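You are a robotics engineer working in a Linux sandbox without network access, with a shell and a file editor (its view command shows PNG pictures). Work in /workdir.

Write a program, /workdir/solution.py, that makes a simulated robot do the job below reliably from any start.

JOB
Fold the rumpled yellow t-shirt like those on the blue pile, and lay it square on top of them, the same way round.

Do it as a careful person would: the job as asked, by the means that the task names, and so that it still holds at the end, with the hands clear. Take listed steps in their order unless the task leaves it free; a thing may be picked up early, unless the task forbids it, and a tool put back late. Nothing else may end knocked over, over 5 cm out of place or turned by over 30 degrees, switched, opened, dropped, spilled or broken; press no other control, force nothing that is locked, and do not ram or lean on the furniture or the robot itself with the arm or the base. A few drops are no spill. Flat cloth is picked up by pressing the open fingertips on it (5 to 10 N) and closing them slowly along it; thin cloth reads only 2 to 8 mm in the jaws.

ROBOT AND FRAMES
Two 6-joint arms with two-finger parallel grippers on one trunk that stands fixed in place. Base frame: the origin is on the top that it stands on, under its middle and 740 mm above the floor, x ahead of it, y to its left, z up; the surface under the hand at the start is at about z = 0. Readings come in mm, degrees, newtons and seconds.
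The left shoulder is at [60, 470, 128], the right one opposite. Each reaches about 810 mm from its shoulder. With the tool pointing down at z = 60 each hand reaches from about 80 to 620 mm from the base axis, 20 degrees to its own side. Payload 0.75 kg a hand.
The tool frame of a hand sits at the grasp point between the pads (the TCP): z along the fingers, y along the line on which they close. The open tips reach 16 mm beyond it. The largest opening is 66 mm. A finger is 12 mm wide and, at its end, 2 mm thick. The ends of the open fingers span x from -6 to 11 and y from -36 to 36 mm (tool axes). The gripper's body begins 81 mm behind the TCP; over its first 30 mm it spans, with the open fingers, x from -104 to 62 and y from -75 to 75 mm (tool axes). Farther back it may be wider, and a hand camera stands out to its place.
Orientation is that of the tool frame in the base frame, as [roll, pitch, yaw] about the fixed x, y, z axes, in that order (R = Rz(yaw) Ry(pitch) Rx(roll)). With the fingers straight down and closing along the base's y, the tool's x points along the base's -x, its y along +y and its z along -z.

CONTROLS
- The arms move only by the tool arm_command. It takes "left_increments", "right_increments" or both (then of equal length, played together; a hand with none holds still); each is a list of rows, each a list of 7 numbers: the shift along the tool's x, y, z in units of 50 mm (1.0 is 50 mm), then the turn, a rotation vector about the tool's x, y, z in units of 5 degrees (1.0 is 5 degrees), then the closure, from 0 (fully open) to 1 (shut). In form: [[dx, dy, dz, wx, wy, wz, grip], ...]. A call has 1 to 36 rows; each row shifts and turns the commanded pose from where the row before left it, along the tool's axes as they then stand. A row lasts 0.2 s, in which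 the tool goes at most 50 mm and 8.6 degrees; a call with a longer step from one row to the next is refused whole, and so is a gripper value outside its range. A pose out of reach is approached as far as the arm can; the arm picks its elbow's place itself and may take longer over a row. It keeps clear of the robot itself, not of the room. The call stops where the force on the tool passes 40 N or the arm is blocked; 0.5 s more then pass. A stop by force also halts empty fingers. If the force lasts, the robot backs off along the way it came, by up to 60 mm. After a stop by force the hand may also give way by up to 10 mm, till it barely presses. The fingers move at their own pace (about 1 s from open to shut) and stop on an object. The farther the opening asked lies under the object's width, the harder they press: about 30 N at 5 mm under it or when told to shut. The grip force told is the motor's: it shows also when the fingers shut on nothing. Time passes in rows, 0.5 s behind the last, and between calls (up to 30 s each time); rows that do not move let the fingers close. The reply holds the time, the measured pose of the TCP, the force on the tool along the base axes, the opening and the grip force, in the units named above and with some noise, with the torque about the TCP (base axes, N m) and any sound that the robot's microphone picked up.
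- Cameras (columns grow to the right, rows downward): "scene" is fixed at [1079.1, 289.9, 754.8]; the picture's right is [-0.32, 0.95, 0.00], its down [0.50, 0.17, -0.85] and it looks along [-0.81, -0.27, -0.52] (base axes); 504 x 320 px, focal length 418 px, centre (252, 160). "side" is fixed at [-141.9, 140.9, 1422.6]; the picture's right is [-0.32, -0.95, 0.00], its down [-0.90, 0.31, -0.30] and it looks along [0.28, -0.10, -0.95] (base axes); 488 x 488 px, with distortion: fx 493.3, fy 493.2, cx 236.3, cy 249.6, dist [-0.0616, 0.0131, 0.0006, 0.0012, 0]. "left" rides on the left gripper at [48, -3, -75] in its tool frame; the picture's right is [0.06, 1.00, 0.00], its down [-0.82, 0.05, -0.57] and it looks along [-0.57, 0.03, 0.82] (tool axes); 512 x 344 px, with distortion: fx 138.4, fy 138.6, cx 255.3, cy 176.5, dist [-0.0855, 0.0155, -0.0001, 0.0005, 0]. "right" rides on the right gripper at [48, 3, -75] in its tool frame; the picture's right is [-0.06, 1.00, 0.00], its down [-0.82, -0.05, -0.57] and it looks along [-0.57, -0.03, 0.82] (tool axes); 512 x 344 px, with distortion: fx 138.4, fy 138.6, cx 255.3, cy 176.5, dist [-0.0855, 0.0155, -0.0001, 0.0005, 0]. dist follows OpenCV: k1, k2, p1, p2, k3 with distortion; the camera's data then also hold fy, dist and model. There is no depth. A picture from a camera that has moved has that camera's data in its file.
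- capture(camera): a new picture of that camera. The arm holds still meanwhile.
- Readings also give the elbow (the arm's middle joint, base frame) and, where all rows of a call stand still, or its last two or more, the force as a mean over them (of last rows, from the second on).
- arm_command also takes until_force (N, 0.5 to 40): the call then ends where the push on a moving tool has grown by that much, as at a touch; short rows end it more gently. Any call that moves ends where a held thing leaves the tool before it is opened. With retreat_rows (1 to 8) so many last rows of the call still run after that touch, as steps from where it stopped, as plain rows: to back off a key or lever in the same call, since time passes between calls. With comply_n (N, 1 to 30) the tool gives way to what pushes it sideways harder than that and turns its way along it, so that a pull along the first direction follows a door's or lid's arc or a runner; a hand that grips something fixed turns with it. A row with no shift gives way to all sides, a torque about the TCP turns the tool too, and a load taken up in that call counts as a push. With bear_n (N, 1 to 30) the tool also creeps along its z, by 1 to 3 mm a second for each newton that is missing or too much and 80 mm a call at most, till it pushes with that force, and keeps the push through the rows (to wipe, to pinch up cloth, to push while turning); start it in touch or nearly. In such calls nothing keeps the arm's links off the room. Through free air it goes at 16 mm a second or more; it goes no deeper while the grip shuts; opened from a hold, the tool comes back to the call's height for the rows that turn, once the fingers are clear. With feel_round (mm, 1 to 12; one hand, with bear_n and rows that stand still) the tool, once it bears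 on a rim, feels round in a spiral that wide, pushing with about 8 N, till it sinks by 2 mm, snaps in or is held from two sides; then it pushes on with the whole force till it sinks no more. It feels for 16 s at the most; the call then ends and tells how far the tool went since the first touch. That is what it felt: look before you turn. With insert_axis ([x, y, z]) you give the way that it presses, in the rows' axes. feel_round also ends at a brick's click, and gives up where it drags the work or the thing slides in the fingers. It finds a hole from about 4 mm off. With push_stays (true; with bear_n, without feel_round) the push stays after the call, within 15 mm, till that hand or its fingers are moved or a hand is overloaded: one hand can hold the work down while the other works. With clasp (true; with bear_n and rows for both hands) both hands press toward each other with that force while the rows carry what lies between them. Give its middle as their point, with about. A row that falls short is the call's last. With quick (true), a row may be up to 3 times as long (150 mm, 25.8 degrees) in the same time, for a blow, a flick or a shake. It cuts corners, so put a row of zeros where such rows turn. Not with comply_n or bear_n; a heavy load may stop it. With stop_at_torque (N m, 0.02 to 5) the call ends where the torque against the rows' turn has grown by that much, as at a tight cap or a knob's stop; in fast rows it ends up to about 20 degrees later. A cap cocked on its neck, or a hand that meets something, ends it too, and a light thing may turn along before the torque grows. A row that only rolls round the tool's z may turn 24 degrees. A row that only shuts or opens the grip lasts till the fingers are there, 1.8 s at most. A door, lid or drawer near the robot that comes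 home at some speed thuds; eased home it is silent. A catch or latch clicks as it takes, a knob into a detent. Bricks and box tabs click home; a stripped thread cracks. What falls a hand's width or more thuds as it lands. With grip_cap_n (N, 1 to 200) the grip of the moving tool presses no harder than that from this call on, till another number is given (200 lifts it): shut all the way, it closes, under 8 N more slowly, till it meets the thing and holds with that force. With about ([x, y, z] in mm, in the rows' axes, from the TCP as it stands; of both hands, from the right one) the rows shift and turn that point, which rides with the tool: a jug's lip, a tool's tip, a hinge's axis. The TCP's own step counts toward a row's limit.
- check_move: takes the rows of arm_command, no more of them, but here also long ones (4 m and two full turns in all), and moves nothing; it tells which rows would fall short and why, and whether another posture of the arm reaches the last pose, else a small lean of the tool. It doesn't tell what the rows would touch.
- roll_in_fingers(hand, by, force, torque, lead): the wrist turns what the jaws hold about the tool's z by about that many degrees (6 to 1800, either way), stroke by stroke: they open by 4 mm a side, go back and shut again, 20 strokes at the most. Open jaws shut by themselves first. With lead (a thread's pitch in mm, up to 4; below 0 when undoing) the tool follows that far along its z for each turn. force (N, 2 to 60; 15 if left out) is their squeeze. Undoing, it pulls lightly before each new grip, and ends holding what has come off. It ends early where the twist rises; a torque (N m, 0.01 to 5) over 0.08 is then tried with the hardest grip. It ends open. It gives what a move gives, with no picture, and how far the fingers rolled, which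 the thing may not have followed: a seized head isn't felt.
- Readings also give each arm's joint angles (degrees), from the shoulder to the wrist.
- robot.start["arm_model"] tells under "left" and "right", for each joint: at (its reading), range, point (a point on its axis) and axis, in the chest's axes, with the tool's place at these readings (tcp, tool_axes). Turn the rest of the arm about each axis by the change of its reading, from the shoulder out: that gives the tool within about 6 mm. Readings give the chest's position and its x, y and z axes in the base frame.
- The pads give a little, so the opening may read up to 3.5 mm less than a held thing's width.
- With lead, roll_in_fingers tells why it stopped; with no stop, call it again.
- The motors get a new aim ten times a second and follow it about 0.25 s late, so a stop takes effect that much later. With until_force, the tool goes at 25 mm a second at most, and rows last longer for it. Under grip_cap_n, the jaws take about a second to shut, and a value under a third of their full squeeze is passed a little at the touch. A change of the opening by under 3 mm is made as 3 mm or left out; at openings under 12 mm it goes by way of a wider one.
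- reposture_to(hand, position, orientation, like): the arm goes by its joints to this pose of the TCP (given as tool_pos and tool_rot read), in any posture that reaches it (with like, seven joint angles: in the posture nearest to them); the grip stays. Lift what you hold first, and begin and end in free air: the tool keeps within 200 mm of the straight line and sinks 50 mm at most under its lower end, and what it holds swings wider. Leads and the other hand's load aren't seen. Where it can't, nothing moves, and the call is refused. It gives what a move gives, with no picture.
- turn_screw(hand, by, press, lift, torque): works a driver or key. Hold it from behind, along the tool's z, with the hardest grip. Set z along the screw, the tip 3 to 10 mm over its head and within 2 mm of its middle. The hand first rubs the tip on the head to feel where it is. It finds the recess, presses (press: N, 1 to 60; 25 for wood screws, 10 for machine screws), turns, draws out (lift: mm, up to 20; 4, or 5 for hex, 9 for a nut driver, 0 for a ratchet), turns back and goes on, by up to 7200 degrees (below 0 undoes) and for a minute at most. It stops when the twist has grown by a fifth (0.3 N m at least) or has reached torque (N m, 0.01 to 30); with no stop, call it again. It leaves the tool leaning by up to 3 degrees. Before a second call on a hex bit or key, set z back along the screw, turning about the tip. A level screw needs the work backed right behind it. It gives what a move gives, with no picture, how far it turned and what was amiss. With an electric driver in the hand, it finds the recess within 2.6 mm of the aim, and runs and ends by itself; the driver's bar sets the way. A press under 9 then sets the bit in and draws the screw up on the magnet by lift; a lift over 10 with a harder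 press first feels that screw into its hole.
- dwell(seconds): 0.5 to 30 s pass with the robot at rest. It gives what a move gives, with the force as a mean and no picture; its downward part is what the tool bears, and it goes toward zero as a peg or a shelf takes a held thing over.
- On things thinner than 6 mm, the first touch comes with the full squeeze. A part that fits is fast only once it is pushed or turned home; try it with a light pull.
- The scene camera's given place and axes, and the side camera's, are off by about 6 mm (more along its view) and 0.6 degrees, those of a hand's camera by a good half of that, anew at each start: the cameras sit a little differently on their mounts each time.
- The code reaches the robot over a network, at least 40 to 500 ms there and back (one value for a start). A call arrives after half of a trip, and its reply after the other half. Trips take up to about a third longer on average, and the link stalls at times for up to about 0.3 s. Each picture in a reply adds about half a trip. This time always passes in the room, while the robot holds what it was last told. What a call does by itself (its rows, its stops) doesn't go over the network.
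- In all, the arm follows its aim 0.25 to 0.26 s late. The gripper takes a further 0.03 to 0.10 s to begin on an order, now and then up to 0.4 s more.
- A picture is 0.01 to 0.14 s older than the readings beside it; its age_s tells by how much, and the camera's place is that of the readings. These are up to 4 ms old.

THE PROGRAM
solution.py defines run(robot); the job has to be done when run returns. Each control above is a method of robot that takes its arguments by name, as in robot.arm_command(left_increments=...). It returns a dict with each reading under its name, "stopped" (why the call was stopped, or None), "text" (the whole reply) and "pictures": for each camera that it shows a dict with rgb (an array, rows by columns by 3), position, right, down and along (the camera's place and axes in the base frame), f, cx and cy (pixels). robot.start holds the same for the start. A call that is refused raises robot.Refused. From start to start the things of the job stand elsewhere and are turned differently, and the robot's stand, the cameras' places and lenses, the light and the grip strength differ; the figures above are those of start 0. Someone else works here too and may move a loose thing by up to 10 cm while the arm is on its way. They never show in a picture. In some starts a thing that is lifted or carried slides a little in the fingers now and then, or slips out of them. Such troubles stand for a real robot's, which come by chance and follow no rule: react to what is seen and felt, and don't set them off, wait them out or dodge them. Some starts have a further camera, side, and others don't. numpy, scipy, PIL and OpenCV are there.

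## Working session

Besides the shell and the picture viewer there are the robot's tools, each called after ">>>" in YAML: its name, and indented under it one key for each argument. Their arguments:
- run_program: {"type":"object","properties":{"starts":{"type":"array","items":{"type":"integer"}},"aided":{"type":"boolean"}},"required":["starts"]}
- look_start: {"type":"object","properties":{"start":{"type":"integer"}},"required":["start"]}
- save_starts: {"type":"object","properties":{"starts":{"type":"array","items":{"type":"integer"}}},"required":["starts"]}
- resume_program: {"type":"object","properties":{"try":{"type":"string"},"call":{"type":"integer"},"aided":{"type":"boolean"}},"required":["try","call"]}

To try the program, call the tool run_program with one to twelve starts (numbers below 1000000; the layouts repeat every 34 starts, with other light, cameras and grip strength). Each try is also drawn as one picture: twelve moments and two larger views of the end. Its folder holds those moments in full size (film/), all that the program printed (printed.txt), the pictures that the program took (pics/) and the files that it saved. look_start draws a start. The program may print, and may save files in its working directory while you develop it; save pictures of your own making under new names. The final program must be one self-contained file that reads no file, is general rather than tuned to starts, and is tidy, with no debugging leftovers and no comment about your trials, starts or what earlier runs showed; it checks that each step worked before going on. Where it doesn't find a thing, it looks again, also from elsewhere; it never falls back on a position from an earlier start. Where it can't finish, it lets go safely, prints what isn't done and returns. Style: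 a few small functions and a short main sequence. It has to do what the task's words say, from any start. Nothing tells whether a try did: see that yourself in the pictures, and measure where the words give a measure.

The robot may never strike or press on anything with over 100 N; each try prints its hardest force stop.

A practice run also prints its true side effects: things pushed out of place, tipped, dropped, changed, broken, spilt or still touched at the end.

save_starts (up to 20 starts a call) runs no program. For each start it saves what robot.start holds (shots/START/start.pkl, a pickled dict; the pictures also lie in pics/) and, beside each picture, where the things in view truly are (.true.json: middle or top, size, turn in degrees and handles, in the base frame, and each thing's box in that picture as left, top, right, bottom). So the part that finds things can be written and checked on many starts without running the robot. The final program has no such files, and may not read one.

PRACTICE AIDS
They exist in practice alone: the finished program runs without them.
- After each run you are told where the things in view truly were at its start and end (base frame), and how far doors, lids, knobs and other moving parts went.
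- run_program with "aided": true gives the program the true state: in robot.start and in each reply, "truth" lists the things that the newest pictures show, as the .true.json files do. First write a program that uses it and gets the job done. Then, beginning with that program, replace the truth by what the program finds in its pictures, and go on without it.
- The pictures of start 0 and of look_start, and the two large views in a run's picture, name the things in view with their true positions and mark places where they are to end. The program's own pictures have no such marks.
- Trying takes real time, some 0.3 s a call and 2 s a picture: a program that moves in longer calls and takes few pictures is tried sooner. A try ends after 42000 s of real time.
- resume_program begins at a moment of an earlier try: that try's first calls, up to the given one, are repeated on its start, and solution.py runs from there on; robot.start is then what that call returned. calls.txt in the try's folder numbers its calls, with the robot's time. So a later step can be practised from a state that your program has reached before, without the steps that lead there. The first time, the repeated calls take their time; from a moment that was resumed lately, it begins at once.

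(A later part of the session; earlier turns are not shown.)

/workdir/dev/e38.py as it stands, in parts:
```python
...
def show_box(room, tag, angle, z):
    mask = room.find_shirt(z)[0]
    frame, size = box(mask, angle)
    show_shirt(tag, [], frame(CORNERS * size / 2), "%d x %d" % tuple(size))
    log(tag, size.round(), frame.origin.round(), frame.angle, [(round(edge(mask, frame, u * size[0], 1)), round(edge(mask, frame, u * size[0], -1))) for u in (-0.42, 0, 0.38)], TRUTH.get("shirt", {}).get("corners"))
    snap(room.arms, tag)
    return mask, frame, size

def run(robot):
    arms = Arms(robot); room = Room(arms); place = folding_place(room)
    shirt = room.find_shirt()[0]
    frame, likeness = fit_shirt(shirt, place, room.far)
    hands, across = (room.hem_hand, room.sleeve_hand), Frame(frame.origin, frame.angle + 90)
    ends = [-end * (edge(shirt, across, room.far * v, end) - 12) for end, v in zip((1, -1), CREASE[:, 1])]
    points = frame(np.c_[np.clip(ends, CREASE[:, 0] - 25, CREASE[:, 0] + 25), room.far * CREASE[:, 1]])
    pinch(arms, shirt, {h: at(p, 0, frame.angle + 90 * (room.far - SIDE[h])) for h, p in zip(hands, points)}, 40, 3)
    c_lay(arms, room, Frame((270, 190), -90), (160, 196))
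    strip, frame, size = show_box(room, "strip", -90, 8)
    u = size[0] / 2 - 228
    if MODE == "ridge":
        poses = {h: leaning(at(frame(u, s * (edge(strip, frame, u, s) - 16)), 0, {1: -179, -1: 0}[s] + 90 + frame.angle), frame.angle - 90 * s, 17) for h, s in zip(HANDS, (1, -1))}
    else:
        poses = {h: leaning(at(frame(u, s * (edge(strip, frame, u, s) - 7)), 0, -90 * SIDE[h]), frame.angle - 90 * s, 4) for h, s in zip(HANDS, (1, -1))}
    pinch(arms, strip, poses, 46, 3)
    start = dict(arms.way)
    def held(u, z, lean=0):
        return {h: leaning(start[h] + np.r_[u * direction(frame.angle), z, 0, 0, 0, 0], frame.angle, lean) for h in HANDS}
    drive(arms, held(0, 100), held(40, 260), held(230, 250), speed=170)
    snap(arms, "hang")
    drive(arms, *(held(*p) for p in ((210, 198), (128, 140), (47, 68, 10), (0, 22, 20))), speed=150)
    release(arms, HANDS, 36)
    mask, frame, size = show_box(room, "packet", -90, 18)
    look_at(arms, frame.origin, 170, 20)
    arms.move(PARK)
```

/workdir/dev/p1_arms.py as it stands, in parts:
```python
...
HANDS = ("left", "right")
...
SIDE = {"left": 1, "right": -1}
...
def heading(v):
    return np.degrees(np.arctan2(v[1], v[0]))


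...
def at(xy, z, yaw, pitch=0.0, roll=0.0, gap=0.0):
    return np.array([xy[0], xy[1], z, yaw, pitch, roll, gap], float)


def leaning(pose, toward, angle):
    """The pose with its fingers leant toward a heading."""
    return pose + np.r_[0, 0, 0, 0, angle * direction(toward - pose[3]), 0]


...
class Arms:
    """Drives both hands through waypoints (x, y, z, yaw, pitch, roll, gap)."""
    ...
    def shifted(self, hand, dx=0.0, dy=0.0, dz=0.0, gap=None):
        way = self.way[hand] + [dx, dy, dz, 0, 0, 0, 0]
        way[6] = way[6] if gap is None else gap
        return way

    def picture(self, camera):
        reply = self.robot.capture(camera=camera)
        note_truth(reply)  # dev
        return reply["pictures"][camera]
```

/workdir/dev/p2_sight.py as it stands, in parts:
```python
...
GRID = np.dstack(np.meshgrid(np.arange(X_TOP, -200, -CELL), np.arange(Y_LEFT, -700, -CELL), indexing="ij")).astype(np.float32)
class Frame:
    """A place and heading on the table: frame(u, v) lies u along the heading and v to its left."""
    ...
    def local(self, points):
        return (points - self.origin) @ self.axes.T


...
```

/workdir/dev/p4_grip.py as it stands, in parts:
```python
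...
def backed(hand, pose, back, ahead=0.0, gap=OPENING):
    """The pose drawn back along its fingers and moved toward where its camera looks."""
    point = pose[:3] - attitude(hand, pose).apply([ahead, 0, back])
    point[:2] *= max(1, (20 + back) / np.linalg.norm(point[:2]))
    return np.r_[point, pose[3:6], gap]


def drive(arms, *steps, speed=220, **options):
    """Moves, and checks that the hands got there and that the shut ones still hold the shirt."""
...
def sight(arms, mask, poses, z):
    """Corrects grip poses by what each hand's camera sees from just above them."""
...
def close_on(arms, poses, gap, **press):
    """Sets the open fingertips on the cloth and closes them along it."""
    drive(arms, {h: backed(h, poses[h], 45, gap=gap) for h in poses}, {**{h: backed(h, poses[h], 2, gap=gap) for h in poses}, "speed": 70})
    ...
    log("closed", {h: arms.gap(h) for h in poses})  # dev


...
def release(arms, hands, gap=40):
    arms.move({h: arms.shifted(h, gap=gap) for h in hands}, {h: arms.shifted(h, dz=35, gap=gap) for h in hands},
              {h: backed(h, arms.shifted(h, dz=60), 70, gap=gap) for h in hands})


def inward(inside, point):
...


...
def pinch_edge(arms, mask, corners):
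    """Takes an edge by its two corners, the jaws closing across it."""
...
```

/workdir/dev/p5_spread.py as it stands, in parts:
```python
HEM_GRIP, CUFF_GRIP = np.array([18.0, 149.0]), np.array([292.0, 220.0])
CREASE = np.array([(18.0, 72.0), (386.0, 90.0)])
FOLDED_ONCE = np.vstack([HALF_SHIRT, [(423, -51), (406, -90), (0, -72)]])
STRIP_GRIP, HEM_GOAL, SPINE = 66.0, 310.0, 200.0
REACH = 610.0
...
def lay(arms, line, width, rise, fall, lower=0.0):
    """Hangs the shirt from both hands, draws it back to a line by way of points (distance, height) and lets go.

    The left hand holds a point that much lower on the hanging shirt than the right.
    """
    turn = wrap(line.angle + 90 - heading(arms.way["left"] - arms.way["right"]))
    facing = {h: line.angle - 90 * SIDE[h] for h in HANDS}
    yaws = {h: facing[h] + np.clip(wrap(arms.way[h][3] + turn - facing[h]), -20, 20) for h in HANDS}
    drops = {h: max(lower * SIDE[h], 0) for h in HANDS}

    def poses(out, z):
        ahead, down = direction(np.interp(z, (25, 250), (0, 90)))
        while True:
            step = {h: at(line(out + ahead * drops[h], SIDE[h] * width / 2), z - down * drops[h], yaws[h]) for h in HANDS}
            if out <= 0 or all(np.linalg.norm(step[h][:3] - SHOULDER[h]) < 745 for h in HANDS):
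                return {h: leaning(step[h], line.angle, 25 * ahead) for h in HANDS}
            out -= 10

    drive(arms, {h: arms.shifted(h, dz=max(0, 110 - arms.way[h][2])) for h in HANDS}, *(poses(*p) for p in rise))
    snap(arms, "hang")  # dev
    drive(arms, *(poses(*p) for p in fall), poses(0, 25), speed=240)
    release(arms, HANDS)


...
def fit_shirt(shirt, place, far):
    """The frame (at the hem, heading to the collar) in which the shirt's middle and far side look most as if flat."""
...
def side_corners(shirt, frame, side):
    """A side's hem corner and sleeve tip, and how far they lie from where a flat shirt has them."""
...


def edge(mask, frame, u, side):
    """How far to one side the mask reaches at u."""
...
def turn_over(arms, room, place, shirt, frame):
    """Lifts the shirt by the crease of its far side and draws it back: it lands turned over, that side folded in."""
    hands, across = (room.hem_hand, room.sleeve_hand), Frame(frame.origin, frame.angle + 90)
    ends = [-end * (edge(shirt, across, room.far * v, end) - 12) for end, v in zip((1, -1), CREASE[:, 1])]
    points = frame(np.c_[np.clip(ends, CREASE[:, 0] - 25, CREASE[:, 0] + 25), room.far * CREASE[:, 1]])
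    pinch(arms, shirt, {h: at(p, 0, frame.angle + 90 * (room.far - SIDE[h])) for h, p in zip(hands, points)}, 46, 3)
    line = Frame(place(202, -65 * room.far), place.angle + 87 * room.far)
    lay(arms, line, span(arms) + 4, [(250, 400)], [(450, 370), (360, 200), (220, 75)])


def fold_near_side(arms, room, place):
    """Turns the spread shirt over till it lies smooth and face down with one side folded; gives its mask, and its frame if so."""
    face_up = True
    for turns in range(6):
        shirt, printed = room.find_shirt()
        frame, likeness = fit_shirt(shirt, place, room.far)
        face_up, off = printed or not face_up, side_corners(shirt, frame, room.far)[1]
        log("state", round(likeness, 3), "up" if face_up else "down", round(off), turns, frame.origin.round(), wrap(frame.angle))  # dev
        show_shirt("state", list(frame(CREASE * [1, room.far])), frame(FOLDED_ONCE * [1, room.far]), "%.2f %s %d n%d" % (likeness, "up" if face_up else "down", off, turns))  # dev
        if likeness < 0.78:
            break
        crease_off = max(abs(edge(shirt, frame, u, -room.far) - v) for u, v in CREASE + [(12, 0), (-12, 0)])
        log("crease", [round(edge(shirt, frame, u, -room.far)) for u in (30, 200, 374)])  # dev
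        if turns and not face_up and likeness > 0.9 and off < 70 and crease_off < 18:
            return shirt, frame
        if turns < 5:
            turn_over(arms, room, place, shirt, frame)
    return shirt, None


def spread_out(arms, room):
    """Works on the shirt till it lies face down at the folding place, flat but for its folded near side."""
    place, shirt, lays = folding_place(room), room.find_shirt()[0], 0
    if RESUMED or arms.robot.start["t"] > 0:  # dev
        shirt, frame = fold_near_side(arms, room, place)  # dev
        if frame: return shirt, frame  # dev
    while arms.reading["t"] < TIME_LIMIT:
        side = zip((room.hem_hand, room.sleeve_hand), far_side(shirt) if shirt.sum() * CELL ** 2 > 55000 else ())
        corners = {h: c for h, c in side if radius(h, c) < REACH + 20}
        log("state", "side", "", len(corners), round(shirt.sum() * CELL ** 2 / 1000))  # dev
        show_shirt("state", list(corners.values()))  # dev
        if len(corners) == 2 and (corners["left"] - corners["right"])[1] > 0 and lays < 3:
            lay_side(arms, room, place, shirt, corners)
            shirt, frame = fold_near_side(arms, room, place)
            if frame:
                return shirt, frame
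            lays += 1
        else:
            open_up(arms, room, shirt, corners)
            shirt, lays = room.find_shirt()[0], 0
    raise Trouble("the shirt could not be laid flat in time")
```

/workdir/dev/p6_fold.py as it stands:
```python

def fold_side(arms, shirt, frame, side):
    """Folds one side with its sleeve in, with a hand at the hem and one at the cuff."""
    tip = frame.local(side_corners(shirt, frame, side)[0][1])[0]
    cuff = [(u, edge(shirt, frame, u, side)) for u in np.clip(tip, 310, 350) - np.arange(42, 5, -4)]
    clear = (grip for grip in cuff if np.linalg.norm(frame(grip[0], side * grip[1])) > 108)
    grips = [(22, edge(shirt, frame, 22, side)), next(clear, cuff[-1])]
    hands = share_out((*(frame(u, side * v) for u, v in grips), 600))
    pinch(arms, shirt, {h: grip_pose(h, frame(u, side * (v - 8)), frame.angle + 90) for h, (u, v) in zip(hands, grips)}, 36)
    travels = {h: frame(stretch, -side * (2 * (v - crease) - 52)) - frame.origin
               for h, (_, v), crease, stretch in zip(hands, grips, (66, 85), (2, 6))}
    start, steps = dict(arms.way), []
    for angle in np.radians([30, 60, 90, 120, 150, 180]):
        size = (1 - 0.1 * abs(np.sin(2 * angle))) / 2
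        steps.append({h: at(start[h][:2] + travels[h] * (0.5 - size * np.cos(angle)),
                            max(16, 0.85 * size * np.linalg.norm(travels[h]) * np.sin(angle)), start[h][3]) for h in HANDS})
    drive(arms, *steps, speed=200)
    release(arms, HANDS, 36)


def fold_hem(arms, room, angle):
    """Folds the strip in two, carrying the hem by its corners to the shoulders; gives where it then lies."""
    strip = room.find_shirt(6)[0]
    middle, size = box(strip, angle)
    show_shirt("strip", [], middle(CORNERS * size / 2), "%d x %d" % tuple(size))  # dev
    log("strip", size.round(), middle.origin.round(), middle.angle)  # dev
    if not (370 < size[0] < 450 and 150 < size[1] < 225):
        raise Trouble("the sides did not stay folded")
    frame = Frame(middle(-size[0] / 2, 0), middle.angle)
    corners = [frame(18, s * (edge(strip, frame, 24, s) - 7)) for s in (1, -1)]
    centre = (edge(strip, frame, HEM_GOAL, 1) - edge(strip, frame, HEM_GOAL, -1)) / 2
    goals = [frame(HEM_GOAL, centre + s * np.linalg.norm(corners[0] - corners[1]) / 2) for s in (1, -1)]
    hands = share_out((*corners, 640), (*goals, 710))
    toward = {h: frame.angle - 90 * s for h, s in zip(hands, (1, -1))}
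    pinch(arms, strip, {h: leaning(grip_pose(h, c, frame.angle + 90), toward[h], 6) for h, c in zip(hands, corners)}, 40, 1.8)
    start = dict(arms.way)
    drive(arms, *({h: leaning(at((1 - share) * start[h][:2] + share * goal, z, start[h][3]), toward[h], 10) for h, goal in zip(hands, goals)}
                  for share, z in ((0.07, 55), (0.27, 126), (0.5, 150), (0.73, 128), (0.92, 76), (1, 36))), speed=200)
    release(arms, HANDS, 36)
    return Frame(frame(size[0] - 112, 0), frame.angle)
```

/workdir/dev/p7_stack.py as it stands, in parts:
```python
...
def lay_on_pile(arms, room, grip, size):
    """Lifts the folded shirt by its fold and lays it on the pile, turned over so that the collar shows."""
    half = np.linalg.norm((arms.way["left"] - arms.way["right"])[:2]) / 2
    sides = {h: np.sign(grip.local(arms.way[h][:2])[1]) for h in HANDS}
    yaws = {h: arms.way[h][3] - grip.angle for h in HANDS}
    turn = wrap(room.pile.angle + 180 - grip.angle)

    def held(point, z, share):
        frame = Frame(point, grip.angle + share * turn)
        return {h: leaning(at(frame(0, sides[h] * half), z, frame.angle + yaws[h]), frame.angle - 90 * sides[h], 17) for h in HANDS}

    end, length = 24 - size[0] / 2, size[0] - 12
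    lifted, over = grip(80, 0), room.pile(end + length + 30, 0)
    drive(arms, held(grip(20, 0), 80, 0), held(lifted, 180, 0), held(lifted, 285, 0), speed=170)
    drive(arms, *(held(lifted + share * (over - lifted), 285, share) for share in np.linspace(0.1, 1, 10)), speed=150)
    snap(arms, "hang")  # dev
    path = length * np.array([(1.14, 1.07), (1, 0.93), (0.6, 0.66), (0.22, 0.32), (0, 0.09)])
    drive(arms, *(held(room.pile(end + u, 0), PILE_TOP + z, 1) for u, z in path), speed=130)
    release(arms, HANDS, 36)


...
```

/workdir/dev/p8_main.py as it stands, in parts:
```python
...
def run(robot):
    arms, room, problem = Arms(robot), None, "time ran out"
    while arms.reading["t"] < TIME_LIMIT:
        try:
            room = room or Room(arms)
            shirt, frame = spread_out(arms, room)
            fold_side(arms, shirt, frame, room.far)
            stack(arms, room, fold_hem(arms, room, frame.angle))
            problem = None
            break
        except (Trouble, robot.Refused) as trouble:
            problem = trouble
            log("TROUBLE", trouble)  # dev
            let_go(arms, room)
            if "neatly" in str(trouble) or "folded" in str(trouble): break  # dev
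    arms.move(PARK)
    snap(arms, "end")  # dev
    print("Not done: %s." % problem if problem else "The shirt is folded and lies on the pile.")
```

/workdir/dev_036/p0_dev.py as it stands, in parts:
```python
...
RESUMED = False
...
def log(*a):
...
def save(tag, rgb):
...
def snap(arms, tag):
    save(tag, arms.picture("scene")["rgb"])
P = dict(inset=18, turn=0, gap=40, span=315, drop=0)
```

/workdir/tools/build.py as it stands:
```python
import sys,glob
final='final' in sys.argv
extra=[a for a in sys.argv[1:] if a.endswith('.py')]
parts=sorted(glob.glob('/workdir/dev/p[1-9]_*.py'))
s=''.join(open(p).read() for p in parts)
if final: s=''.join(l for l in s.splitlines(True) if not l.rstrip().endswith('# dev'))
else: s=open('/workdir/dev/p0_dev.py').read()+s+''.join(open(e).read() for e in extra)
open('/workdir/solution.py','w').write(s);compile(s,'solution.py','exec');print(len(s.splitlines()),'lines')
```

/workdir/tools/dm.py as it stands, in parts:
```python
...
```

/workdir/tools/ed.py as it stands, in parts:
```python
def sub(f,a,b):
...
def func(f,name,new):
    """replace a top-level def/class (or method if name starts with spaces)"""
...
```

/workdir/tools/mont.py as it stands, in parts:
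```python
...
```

View /workdir/view/a.png

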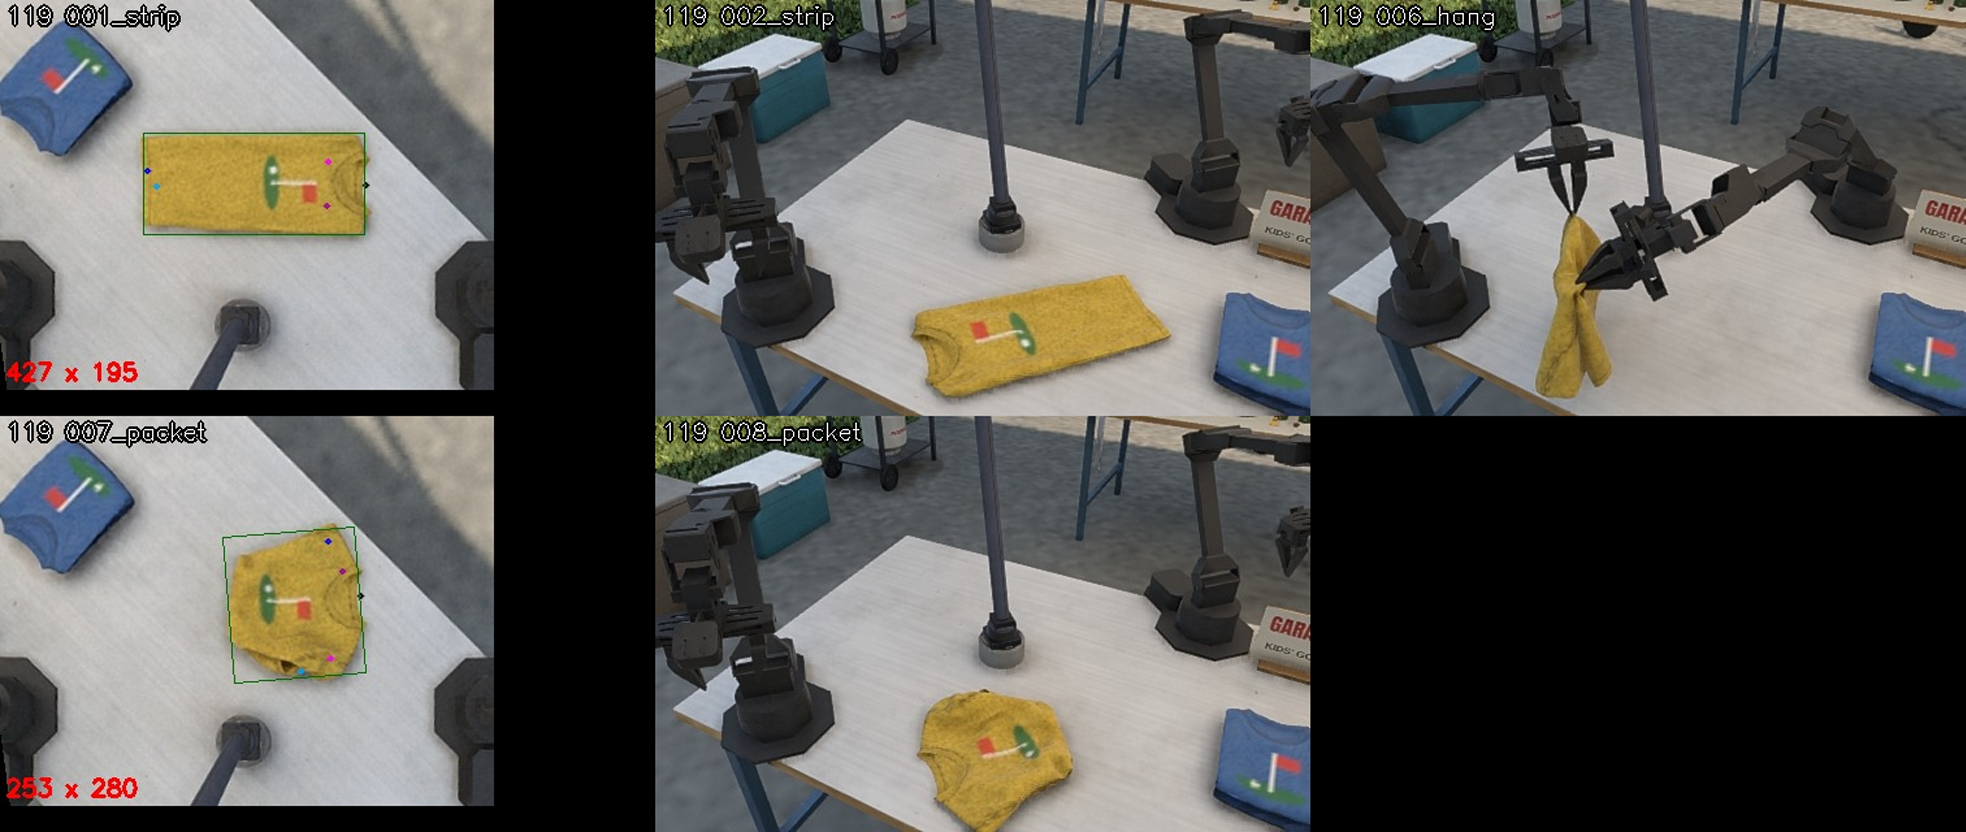

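```bash
cd /workdir; python - <<'E'
import sys; sys.path.insert(0,'tools')
from ed import *
func('p6_fold.py','fold_side','''
def fold_side(arms, room, shirt, frame):
    """Folds the far side in, by its hem corner and the tip of its sleeve."""
    hands = room.hem_hand, room.sleeve_hand
    corners = side_corners(shirt, frame, room.far)[0]
    creases = [v + np.clip(v - edge(shirt, frame, u, -room.far), -10, 10) for u, v in HALF_WIDTH]
    travels = {}
    for hand, corner, crease in zip(hands, corners, creases):
        outside = room.far * frame.local(corner + 18 * inward(GRID[shirt], corner))[1] - crease
        travels[hand] = frame(0, -2 * room.far * outside) - frame.origin
    pinch_edge(arms, shirt, dict(zip(hands, corners)))
    start, steps = dict(arms.way), []
    for share, rise, lean in ((0.1, 0.2, 0), (0.27, 0.34, 0), (0.5, 0.42, 5), (0.73, 0.34, 15), (0.9, 0.2, 25), (1, 0, 35)):
        steps.append({h: leaning(at(start[h][:2] + share * travel, max(24, rise * np.linalg.norm(travel)), start[h][3]), heading(-travel), lean)
                      for h, travel in travels.items()})
    drive(arms, *steps, speed=200)
    snap(arms, "hang")  # dev
    release(arms, HANDS, 30)
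''')
sub('p5_spread.py','CREASE = np.array([(18.0, 72.0), (386.0, 90.0)])','CREASE = np.array([(18.0, 78.0), (386.0, 100.0)])\nHALF_WIDTH = np.array([(30.0, 80.0), (350.0, 93.0)])')
sub('p5_spread.py','for u, v in CREASE + [(12, 0), (-12, 0)])','for u, v in HALF_WIDTH)')
sub('p5_spread.py','zip(hands, points)}, 46, 3)','zip(hands, points)}, 42, 2.8)')
sub('p8_main.py','fold_side(arms, shirt, frame, room.far)','fold_side(arms, room, shirt, frame)')
sub('p4_grip.py','{h: arms.shifted(h, dz=35, gap=gap) for h in hands},','{h: backed(h, arms.way[h], 40, gap=gap) for h in hands},')
sub('p6_fold.py','((0.07, 55), (0.27, 126), (0.5, 150), (0.73, 128), (0.92, 76), (1, 36))','((0.07, 55), (0.27, 112), (0.5, 125), (0.73, 110), (0.92, 70), (1, 42))')
sub('p6_fold.py','corners = [frame(18, s','corners = [frame(12, s')
sub('p6_fold.py','''    release(arms, HANDS, 36)
    return Frame''','''    snap(arms, "hang")  # dev
    release(arms, HANDS, 36)
    return Frame''')
sub('p5_spread.py','66.0, 310.0, 200.0','66.0, 345.0, 200.0')
sub('p7_stack.py','room.pile(end + length + 30, 0)','room.pile(end + length + 40, 0)')
sub('p7_stack.py','[(1.14, 1.07), (1, 0.93), (0.6, 0.66), (0.22, 0.32), (0, 0.09)]','[(1.19, 0.85), (1.1, 0.74), (0.6, 0.55), (0.22, 0.28), (0, 0.1)]')
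sub('p0_dev.py','''    save(tag, arms.picture("scene")["rgb"])''','''    save(tag, arms.picture("scene")["rgb"]); t = TRUTH.get("shirt")
    if t: log("truth", t["own_corners"], t["neck"], t.get("lies_open"), t.get("top_z"))''')
sub('p5_spread.py','''        shirt, frame = fold_near_side(arms, room, place)  # dev
        if frame: return shirt, frame  # dev''','''        return shirt, fit_shirt(shirt, place, room.far)[0]  # dev''')
sub('p5_spread.py','if RESUMED or arms.robot.start["t"] > 0:  # dev','if RESUMED:  # dev')
E
python tools/build.py && python tools/sim.py 17 | tail -3; python tools/build.py dev/resumed.py
```

```text
1075 lines
1076 linesTraceback (most recent call last):
  File "/workdir/tools/sim.py", line 56, in <module>
    S=Sim(n);G['run'](S);print(n,'t=%.0f'%S.r['t'])
             ~~~~~~~~^^^
  File "/workdir/solution.py", line 1064, in run
    fold_side(arms, room, shirt, frame)
    ~~~~~~~~~^^^^^^^^^^^^^^^^^^^^^^^^^^
  File "/workdir/solution.py", line 900, in fold_side
    release(arms, HANDS, 30)
    ~~~~~~~^^^^^^^^^^^^^^^^^
  File "/workdir/solution.py", line 627, in release
    arms.move({h: arms.shifted(h, gap=gap) for h in hands}, {h: backed(h, arms.way[h], 40, gap=gap) for h in hands},
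    ~~~~~~~~~^^^^^^^^^^^^^^^^^^^^^^^^^^^^^^^^^^^^^^^^^^^^^^^^^^^^^^^^^^^^^^^^^^^^^^^^^^^^^^^^^^^^^^^^^^^^^^^^^^^^^^^
              {h: backed(h, arms.shifted(h, dz=60), 70, gap=gap) for h in hands})
              ^^^^^^^^^^^^^^^^^^^^^^^^^^^^^^^^^^^^^^^^^^^^^^^^^^^^^^^^^^^^^^^^^^^
  File "/workdir/solution.py", line 225, in move
    self.reading = self.robot.arm_command(**chunk, **options)
                   ~~~~~~~~~~~~~~~~~~~~~~^^^^^^^^^^^^^^^^^^^^
  File "/workdir/tools/sim.py", line 33, in arm_command
    elif (L:=up('fold_side')) and L['side']==np.sign(s.flat.axes[1,0]): s.poly=s.flat([(0,82),(420,92),(420,-92),(0,-82)])
                                  ~^^^^^^^^
KeyError: "local variable ''side'' is not defined"
```

>>> resume_program:
  try: "037_start119"
  call: 85
  aided: true

```text
start 119: the program ran to its end; ended at 324 s after 76 calls; force stops 0; side effects: none; picture: runs/040_start119/film.png
truly, at the start (base frame, mm): yellow t-shirt middle [202.0, 60.0, 28.0], its own corners (two of the hem, then the upper outer ends) [[222.0, -2.0, 2.0], [278.0, 71.0, 2.0], [284.0, 111.0, 1.0], [158.0, -23.0, 1.0]], the middle of its top edge [162.0, 154.0, 2.0], 20% lying open; folded blue t-shirt middle [441.0, 344.0, 31.0], turned 46.0 degrees; folded blue t-shirt middle [448.0, 349.0, 10.0], turned 44.0 degrees; sale sign middle [262.0, 587.0, 71.0], turned 45.0 degrees
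truly, at the end (base frame, mm): yellow t-shirt middle [452.0, 331.0, 55.0], its own corners (two of the hem, then the upper outer ends) [[372.0, 367.0, 43.0], [456.0, 423.0, 49.0], [373.0, 346.0, 56.0], [431.0, 428.0, 52.0]], the middle of its top edge [370.0, 422.0, 41.0], 26% lying open; sale sign middle [262.0, 587.0, 71.0], turned 45.0 degrees; folded blue t-shirt middle [439.0, 329.0, 31.0], turned 44.0 degrees; folded blue t-shirt middle [436.0, 328.0, 10.0], turned 40.0 degrees
The shirt is folded and lies on the pile.
```

```bash
cd /workdir; grep -v " t=\|saved\|merged" runs/040*/log.txt | uniq -f2| cut -c1-460; python tools/dm.py 040 all state,hang,strip,packet,laid,end 3 1.3
```

```text
[  338] pile [442. 341.] [442. 341.] 136 [441.0, 344.0, 31.0] 46.0
[  338] plan [212.5 187.5] -85 408
[  344] print 0
[  348] truth [[253.0, 158.0, 7.0], [385.0, 152.0, 2.0], [458.0, -182.0, 9.0], [300.0, -192.0, 13.0]] [216.0, -260.0, 2.0] 0.73 21.0
[  349] sight {'left': array([-5. , -2.5]), 'right': array([ -7.5, -12.5])}
[  400] closed {'left': 3.6, 'right': 3.1}
[  473] truth [[257.0, 162.0, 7.0], [273.0, 150.0, 19.0], [195.0, -162.0, 30.0], [285.0, -182.0, 20.0]] [236.0, -255.0, 2.0] 0.45 42.0
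[  494] print 0
[  494] truth [[257.0, 163.0, 8.0], [265.0, 150.0, 20.0], [178.0, -154.0, 33.0], [286.0, -182.0, 20.0]] [236.0, -255.0, 2.0] 0.45 43.0
[  494] strip [426. 161.] [239. -38.] -91.87787628173828
[  497] truth [[257.0, 163.0, 8.0], [265.0, 150.0, 20.0], [178.0, -154.0, 33.0], [286.0, -182.0, 20.0]] [236.0, -255.0, 2.0] 0.45 43.0
[  498] sight {'left': array([-5. , -2.5]), 'right': array([  0. , -17.5])}
[  535] closed {'left': 3.4, 'right': 2.2}
[  576] truth [[245.0, -151.0, 34.0], [260.0, -173.0, 47.0], [169.0, -161.0, 18.0], [287.0, -187.0, 15.0]] [230.0, -258.0, 2.0] 0.25 55.0
[  602] pile [440. 341.] [440. 341.] 135 [441.0, 344.0, 31.0] 46.0
[  621] pile [275. 171.] [275. 171.] 138 [278.0, 170.0, 31.0] 49.0
[  624] print 0
[  624] truth [[248.0, -164.0, 34.0], [250.0, -187.0, 49.0], [169.0, -160.0, 21.0], [286.0, -189.0, 18.0]] [228.0, -259.0, 2.0] 0.24 56.0
[  624] packet [225. 167.] [ 236. -146.] -95.52754211425781
[  626] truth [[248.0, -164.0, 34.0], [250.0, -187.0, 49.0], [169.0, -160.0, 21.0], [286.0, -189.0, 18.0]] [228.0, -259.0, 2.0] 0.24 56.0
[  629] sight {'left': array([-7.5, -2.5]), 'right': array([ -5. , -17.5])}
[  675] straddled {'left': 8.3, 'right': 7.7}
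[  766] truth [[156.0, 279.0, 131.0], [202.0, 310.0, 139.0], [132.0, 304.0, 145.0], [187.0, 319.0, 136.0]] [145.0, 331.0, 87.0] 0.09 325.0
[  842] laid [ 1. -4.] [227. 177.] -5 {'shirt': {'name': 'yellow t-shirt', 'centre': [289.0, 171.0, 56.0], 'corners': [[257.0, 308.0, 51.0], [149.0, 188.0, 48.0], [311.0, 53.0, 66.0], [414.0, 156.0, 62.0]], 'top_z': 86.0, 'own_corners': [[206.0, 200.0, 43.0], [285.0, 262.0, 49.0], [209.0, 179.0, 57.0], [261.0, 266.0, 52.0]], 'lies_open': 0.26, 'neck': [201.0, 255.0, 41.0]}, 'pile': {'name': 'folded blue t-shirt', 'centre': [278.0, 170.0, 31.0], 'size': [18
[  887] pile [441. 331.] [448. 331.] 129 [439.0, 329.0, 31.0] 44.0
[  889] truth [[372.0, 367.0, 43.0], [456.0, 423.0, 49.0], [373.0, 346.0, 56.0], [431.0, 428.0, 52.0]] [370.0, 422.0, 41.0] 0.26 85.0
```

View /workdir/view/a.png

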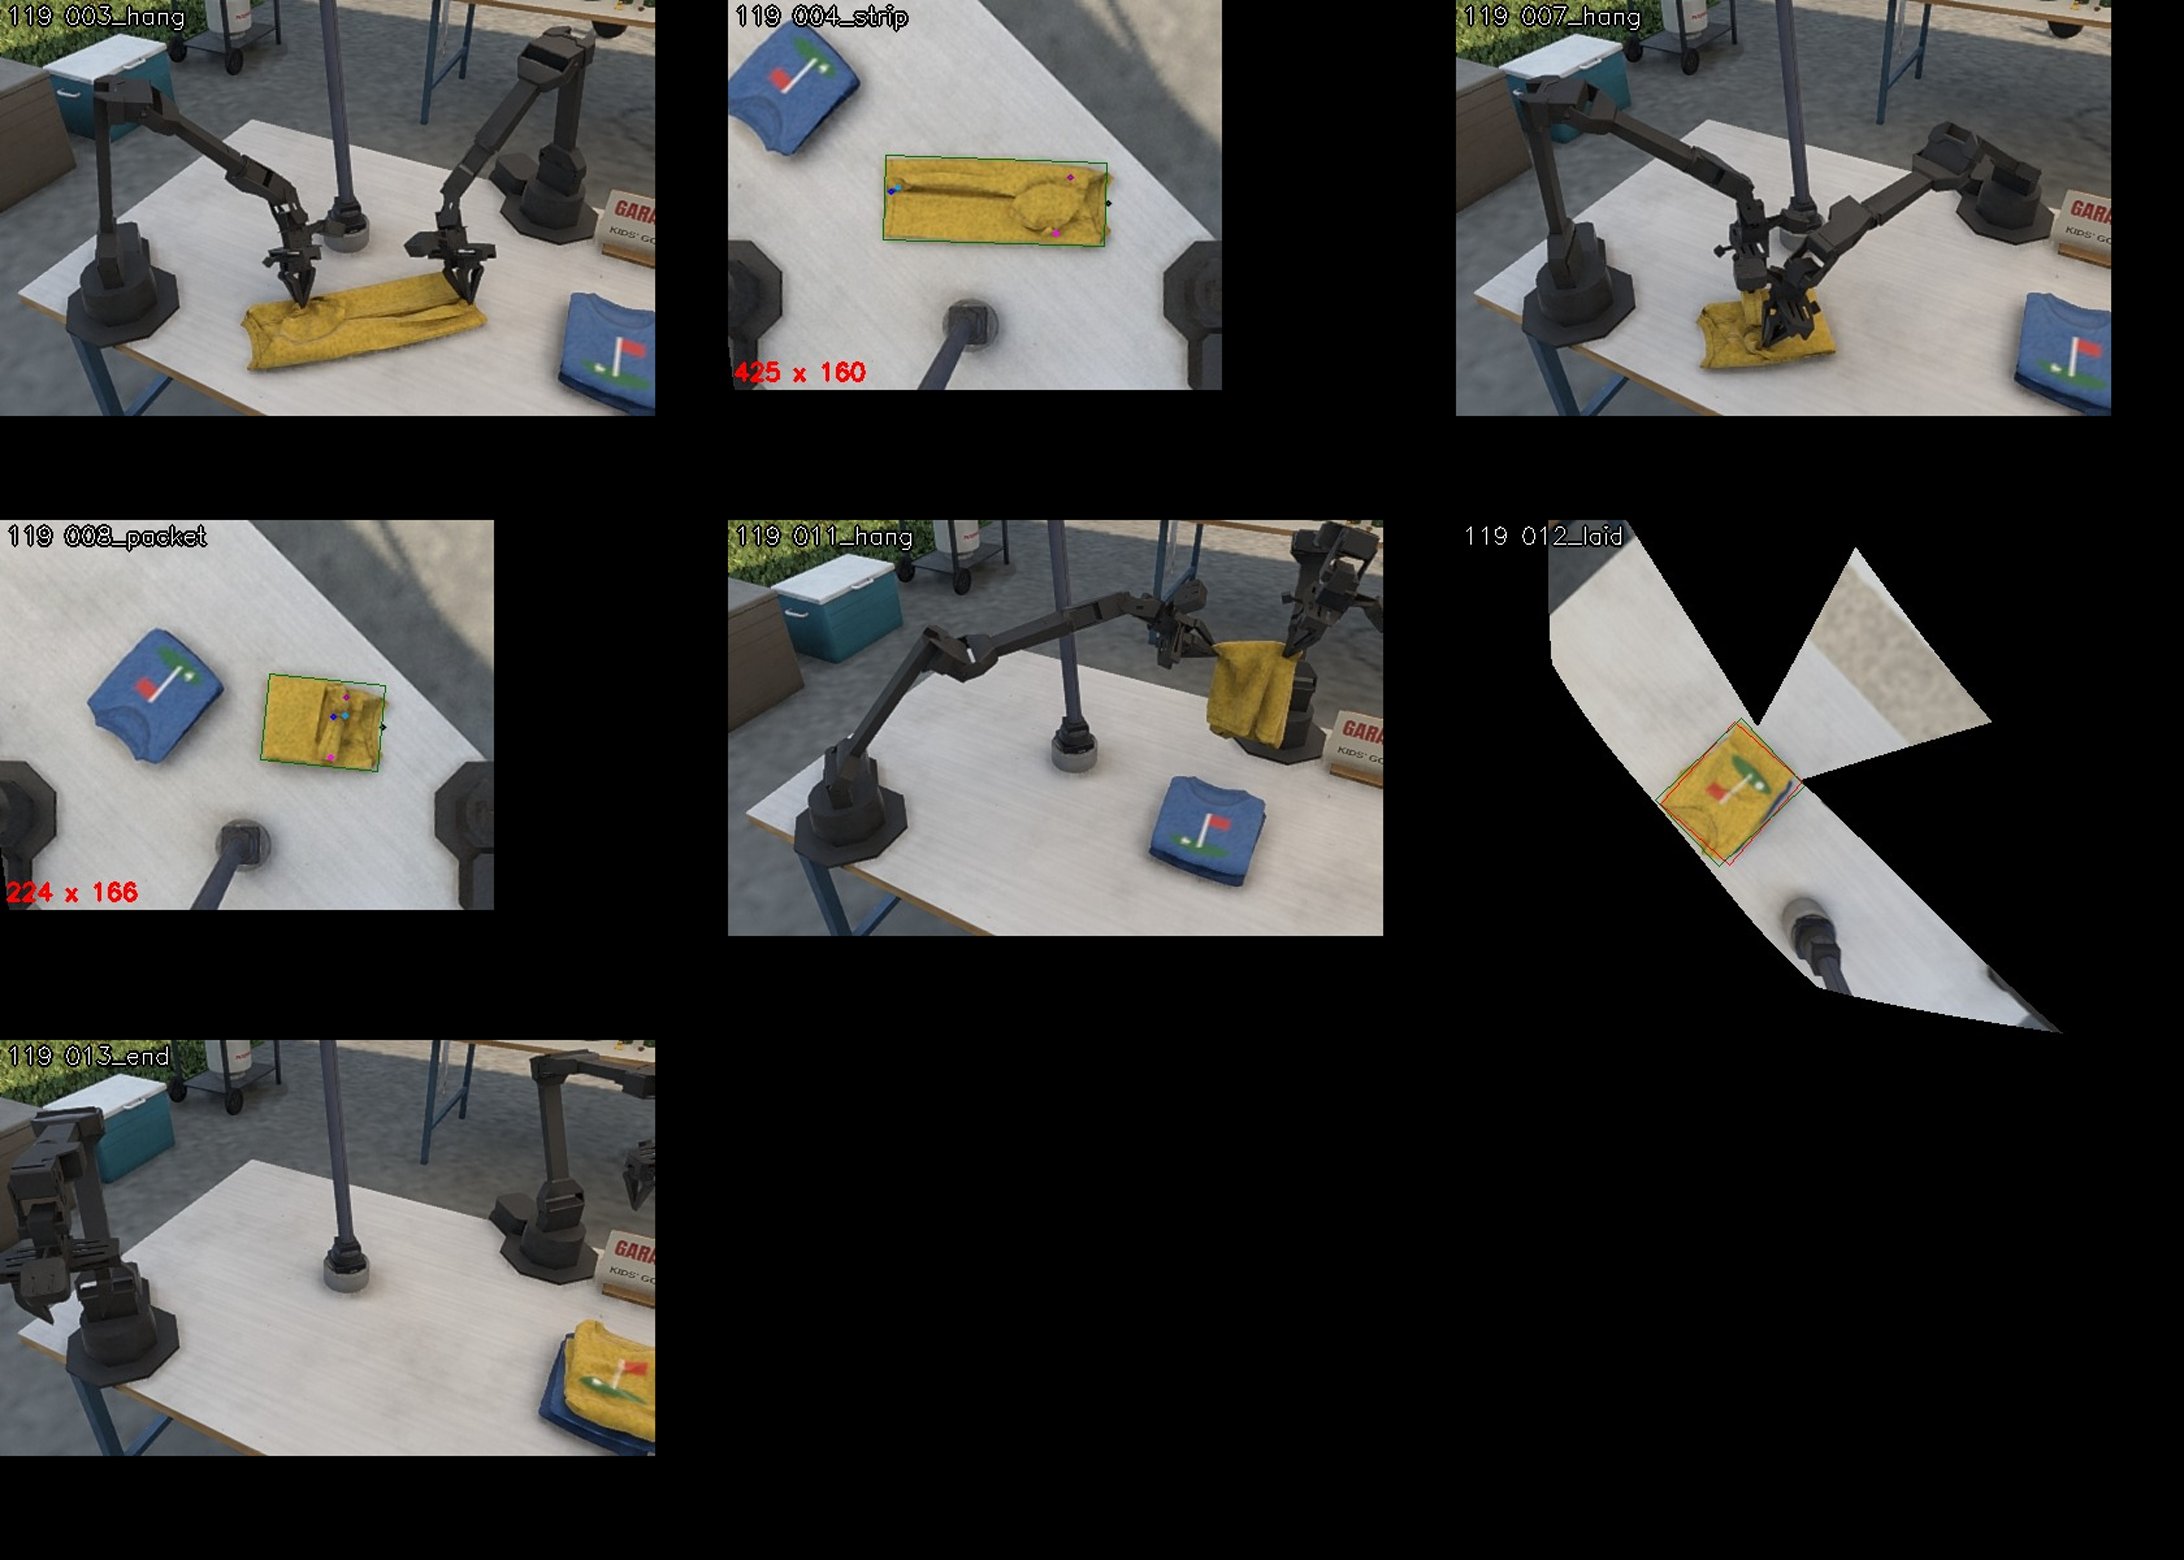

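```bash
cd /workdir; python - <<'E'
s=open('dev/e38.py').read()
s=s[:s.index("def run(robot)")]+'''
class QuickRoom(Room):
    def __init__(self, arms):
        self.arms, self.cameras = arms, ["side", "scene"]
        self.table = GRID[..., 0] - GRID[..., 1] < 640
        self.pile = Frame((441, 344), 136); self.hem_hand, self.sleeve_hand = HANDS; self.far = 1

def run(robot):
    arms = Arms(robot); room = QuickRoom(arms)
    strip, frame, size = show_box(room, "strip", -90, 8)
    u = size[0] / 2 - 228
    poses = {h: leaning(at(frame(u, s * (edge(strip, frame, u, s) - 26)), 0, {1: 0, -1: 179}[s] + 90 + frame.angle), frame.angle - 90 * s, 5) for h, s in zip(HANDS, (1, -1))}
    poses = sight(arms, strip, poses, 8)
    close_on(arms, poses, 66, bear_n=10)
    start = dict(arms.way)
    def held(u, z, lean=0):
        return {h: leaning(start[h] + np.r_[frame(u, 6 * SIDE[h]) - frame.origin, z, 0, 0, 0, 0], frame.angle, lean) for h in HANDS}
    for p in ((0, 70), (-20, 140), (-20, 250)):
        drive(arms, held(*p), speed=170)
        snap(arms, "hang")
    for h in HANDS: save("hang", arms.picture(h)["rgb"])
    drive(arms, held(230, 250), *(held(*p) for p in ((210, 198), (128, 140))), speed=150)
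    snap(arms, "hang")
    drive(arms, *(held(*p) for p in ((47, 68, 10), (0, 22, 20))), speed=150)
    release(arms, HANDS, 36)
    mask, frame, size = show_box(room, "packet", -90, 18)
'''
open('dev/e41.py','w').write(s)
E
python tools/build.py dev/e41.py
```

```text
1126 lines
```

>>> resume_program:
  try: "038_start119"
  call: 102
  aided: true

```text
start 119: the program ran to its end; ended at 245 s after 23 calls; force stops 0; side effects: none; picture: runs/041_start119/film.png
truly, at the start (base frame, mm): yellow t-shirt middle [202.0, 60.0, 28.0], its own corners (two of the hem, then the upper outer ends) [[222.0, -2.0, 2.0], [278.0, 71.0, 2.0], [284.0, 111.0, 1.0], [158.0, -23.0, 1.0]], the middle of its top edge [162.0, 154.0, 2.0], 20% lying open; folded blue t-shirt middle [441.0, 344.0, 31.0], turned 46.0 degrees; folded blue t-shirt middle [448.0, 349.0, 10.0], turned 44.0 degrees; sale sign middle [262.0, 587.0, 71.0], turned 45.0 degrees
truly, at the end (base frame, mm): yellow t-shirt middle [272.0, -78.0, 14.0], its own corners (two of the hem, then the upper outer ends) [[358.0, -152.0, 2.0], [194.0, -131.0, 4.0], [250.0, -157.0, 1.0], [316.0, -167.0, 1.0]], the middle of its top edge [277.0, -200.0, 2.0], 34% lying open; sale sign middle [262.0, 587.0, 71.0], turned 45.0 degrees; folded blue t-shirt middle [441.0, 344.0, 31.0], turned 46.0 degrees; folded blue t-shirt middle [448.0, 349.0, 10.0], turned 44.0 degrees
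```

```bash
cd /workdir; grep -v "saved\|merged" runs/041*/log.txt | uniq -f2| cut -c1-260; python tools/dm.py 041 all hang,packet,laid,end 3 1.3
```

```text
[    1] t=207.6 | l [262, 481, 270] e[2, 1, 4] w65.7 F[3, 0, 3] | r [262, -480, 268] e[2, 0, 2] w66.1 F[3, 0, 4]  
[    2] print 331
[    2] truth [[298.0, 193.0, 2.0], [268.0, 175.0, 2.0], [315.0, -155.0, 1.0], [231.0, -153.0, 6.0]] [269.0, -227.0, 2.0] 0.54 21.0
[    2] strip [428. 195.] [271. -13.] -90.0 [(89, 77), (91, 89), (94, 94)] [[190.0, 191.0, 6.0], [174.0, -222.0, 9.0], [364.0, -216.0, 13.0], [359.0, 198.0, 12.0]]
[    3] truth [[298.0, 193.0, 2.0], [268.0, 175.0, 2.0], [315.0, -155.0, 1.0], [231.0, -153.0, 6.0]] [269.0, -227.0, 2.0] 0.54 21.0
[    6] t=214.7 | l [374, 10, 112] e[10, 8, -7] w65.7 F[-6, 10, -2] | r [190, -4, 112] e[7, -6, -7] w66.1 F[-2, -7, -1]  
[    6] truth [[298.0, 193.0, 2.0], [268.0, 175.0, 2.0], [315.0, -155.0, 1.0], [231.0, -153.0, 6.0]] [269.0, -227.0, 2.0] 0.54 21.0
[    7] sight {'left': array([-2.5, -5. ]), 'right': array([  0., -10.])}
[   14] t=218.3 | l [340, -3, 21] e[3, 1, 3] w65.5 F[-2, 3, 4] | r [216, -8, 22] e[8, 1, 4] w66.1 F[0, -1, 5]  
[   45] t=221.2 | l [340, -4, 20] e[4, -1, 2] w7.4 F[4, -4, 12] | r [216, -5, 21] e[8, 3, 3] w5.8 F[1, 2, 11]  
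[   45] closed {'left': 7.4, 'right': 5.8}
[   62] t=222.7 | l [336, -1, 60] e[-6, 2, -28] w7.0 F[0, 0, -3] | r [207, -13, 67] e[4, -5, -21] w5.8 F[1, 0, -4]  
[   66] truth [[300.0, 155.0, 2.0], [252.0, 143.0, 2.0], [318.0, -118.0, 1.0], [233.0, -121.0, 5.0]] [274.0, -193.0, 2.0] 0.45 75.0
[   79] t=224.7 | l [336, 11, 149] e[-5, -6, -9] w7.0 F[-2, 0, -2] | r [207, 10, 159] e[4, -1, 1] w5.8 F[-1, -8, -2]  
[   82] truth [[300.0, 97.0, 2.0], [249.0, 86.0, 2.0], [292.0, -3.0, 1.0], [235.0, -15.0, 15.0]] [257.0, -108.0, 2.0] 0.29 167.0
[   98] t=227.1 | l [337, 14, 266] e[-2, -7, -2] w7.0 F[-2, -1, -3] | r [208, 15, 256] e[5, 5, -12] w5.8 F[4, 2, -1]  
[  100] truth [[335.0, 30.0, 77.0], [233.0, 42.0, 70.0], [263.0, 19.0, 72.0], [293.0, 13.0, 85.0]] [283.0, 1.0, 46.0] 0.12 275.0
[  145] t=232.9 | l [328, -126, 158] e[-10, -2, 2] w6.5 F[-7, 6, -2] | r [198, -139, 170] e[-6, -3, 12] w5.8 F[2, -6, -1]  
[  148] truth [[340.0, -179.0, 2.0], [207.0, -153.0, 3.0], [247.0, -168.0, 1.0], [301.0, -187.0, 1.0]] [253.0, -223.0, 2.0] 0.2 177.0
[  171] t=235.9 | l [344, 6, 41] e[2, 4, 2] w6.5 F[2, -8, -2] | r [212, -5, 41] e[8, -3, 2] w5.8 F[1, -8, 0]  
[  183] t=237.6 | l [352, 31, 161] e[5, 5, -4] w36.4 F[0, 0, -3] | r [187, 26, 152] e[-10, 7, -13] w35.6 F[0, 0, -3]  
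[  186] t=243.5 | l [259, 479, 285] e[-1, -1, 19] w64.1 F[1, -1, 1] | r [249, -477, 278] e[-11, 3, 12] w64.1 F[0, 0, -3]  
[  187] print 273
[  187] truth [[358.0, -152.0, 2.0], [194.0, -131.0, 4.0], [250.0, -157.0, 1.0], [316.0, -167.0, 1.0]] [277.0, -200.0, 2.0] 0.34 43.0
[  187] packet [235. 236.] [278. -81.] -85.36453628540039 [(95, 88), (106, 111), (108, 111)] [[181.0, 15.0, 34.0], [185.0, -199.0, 29.0], [404.0, -165.0, 12.0], [363.0, 26.0, 26.0]]
[  187] truth [[358.0, -152.0, 2.0], [194.0, -131.0, 4.0], [250.0, -157.0, 1.0], [316.0, -167.0, 1.0]] [277.0, -200.0, 2.0] 0.34 43.0
```

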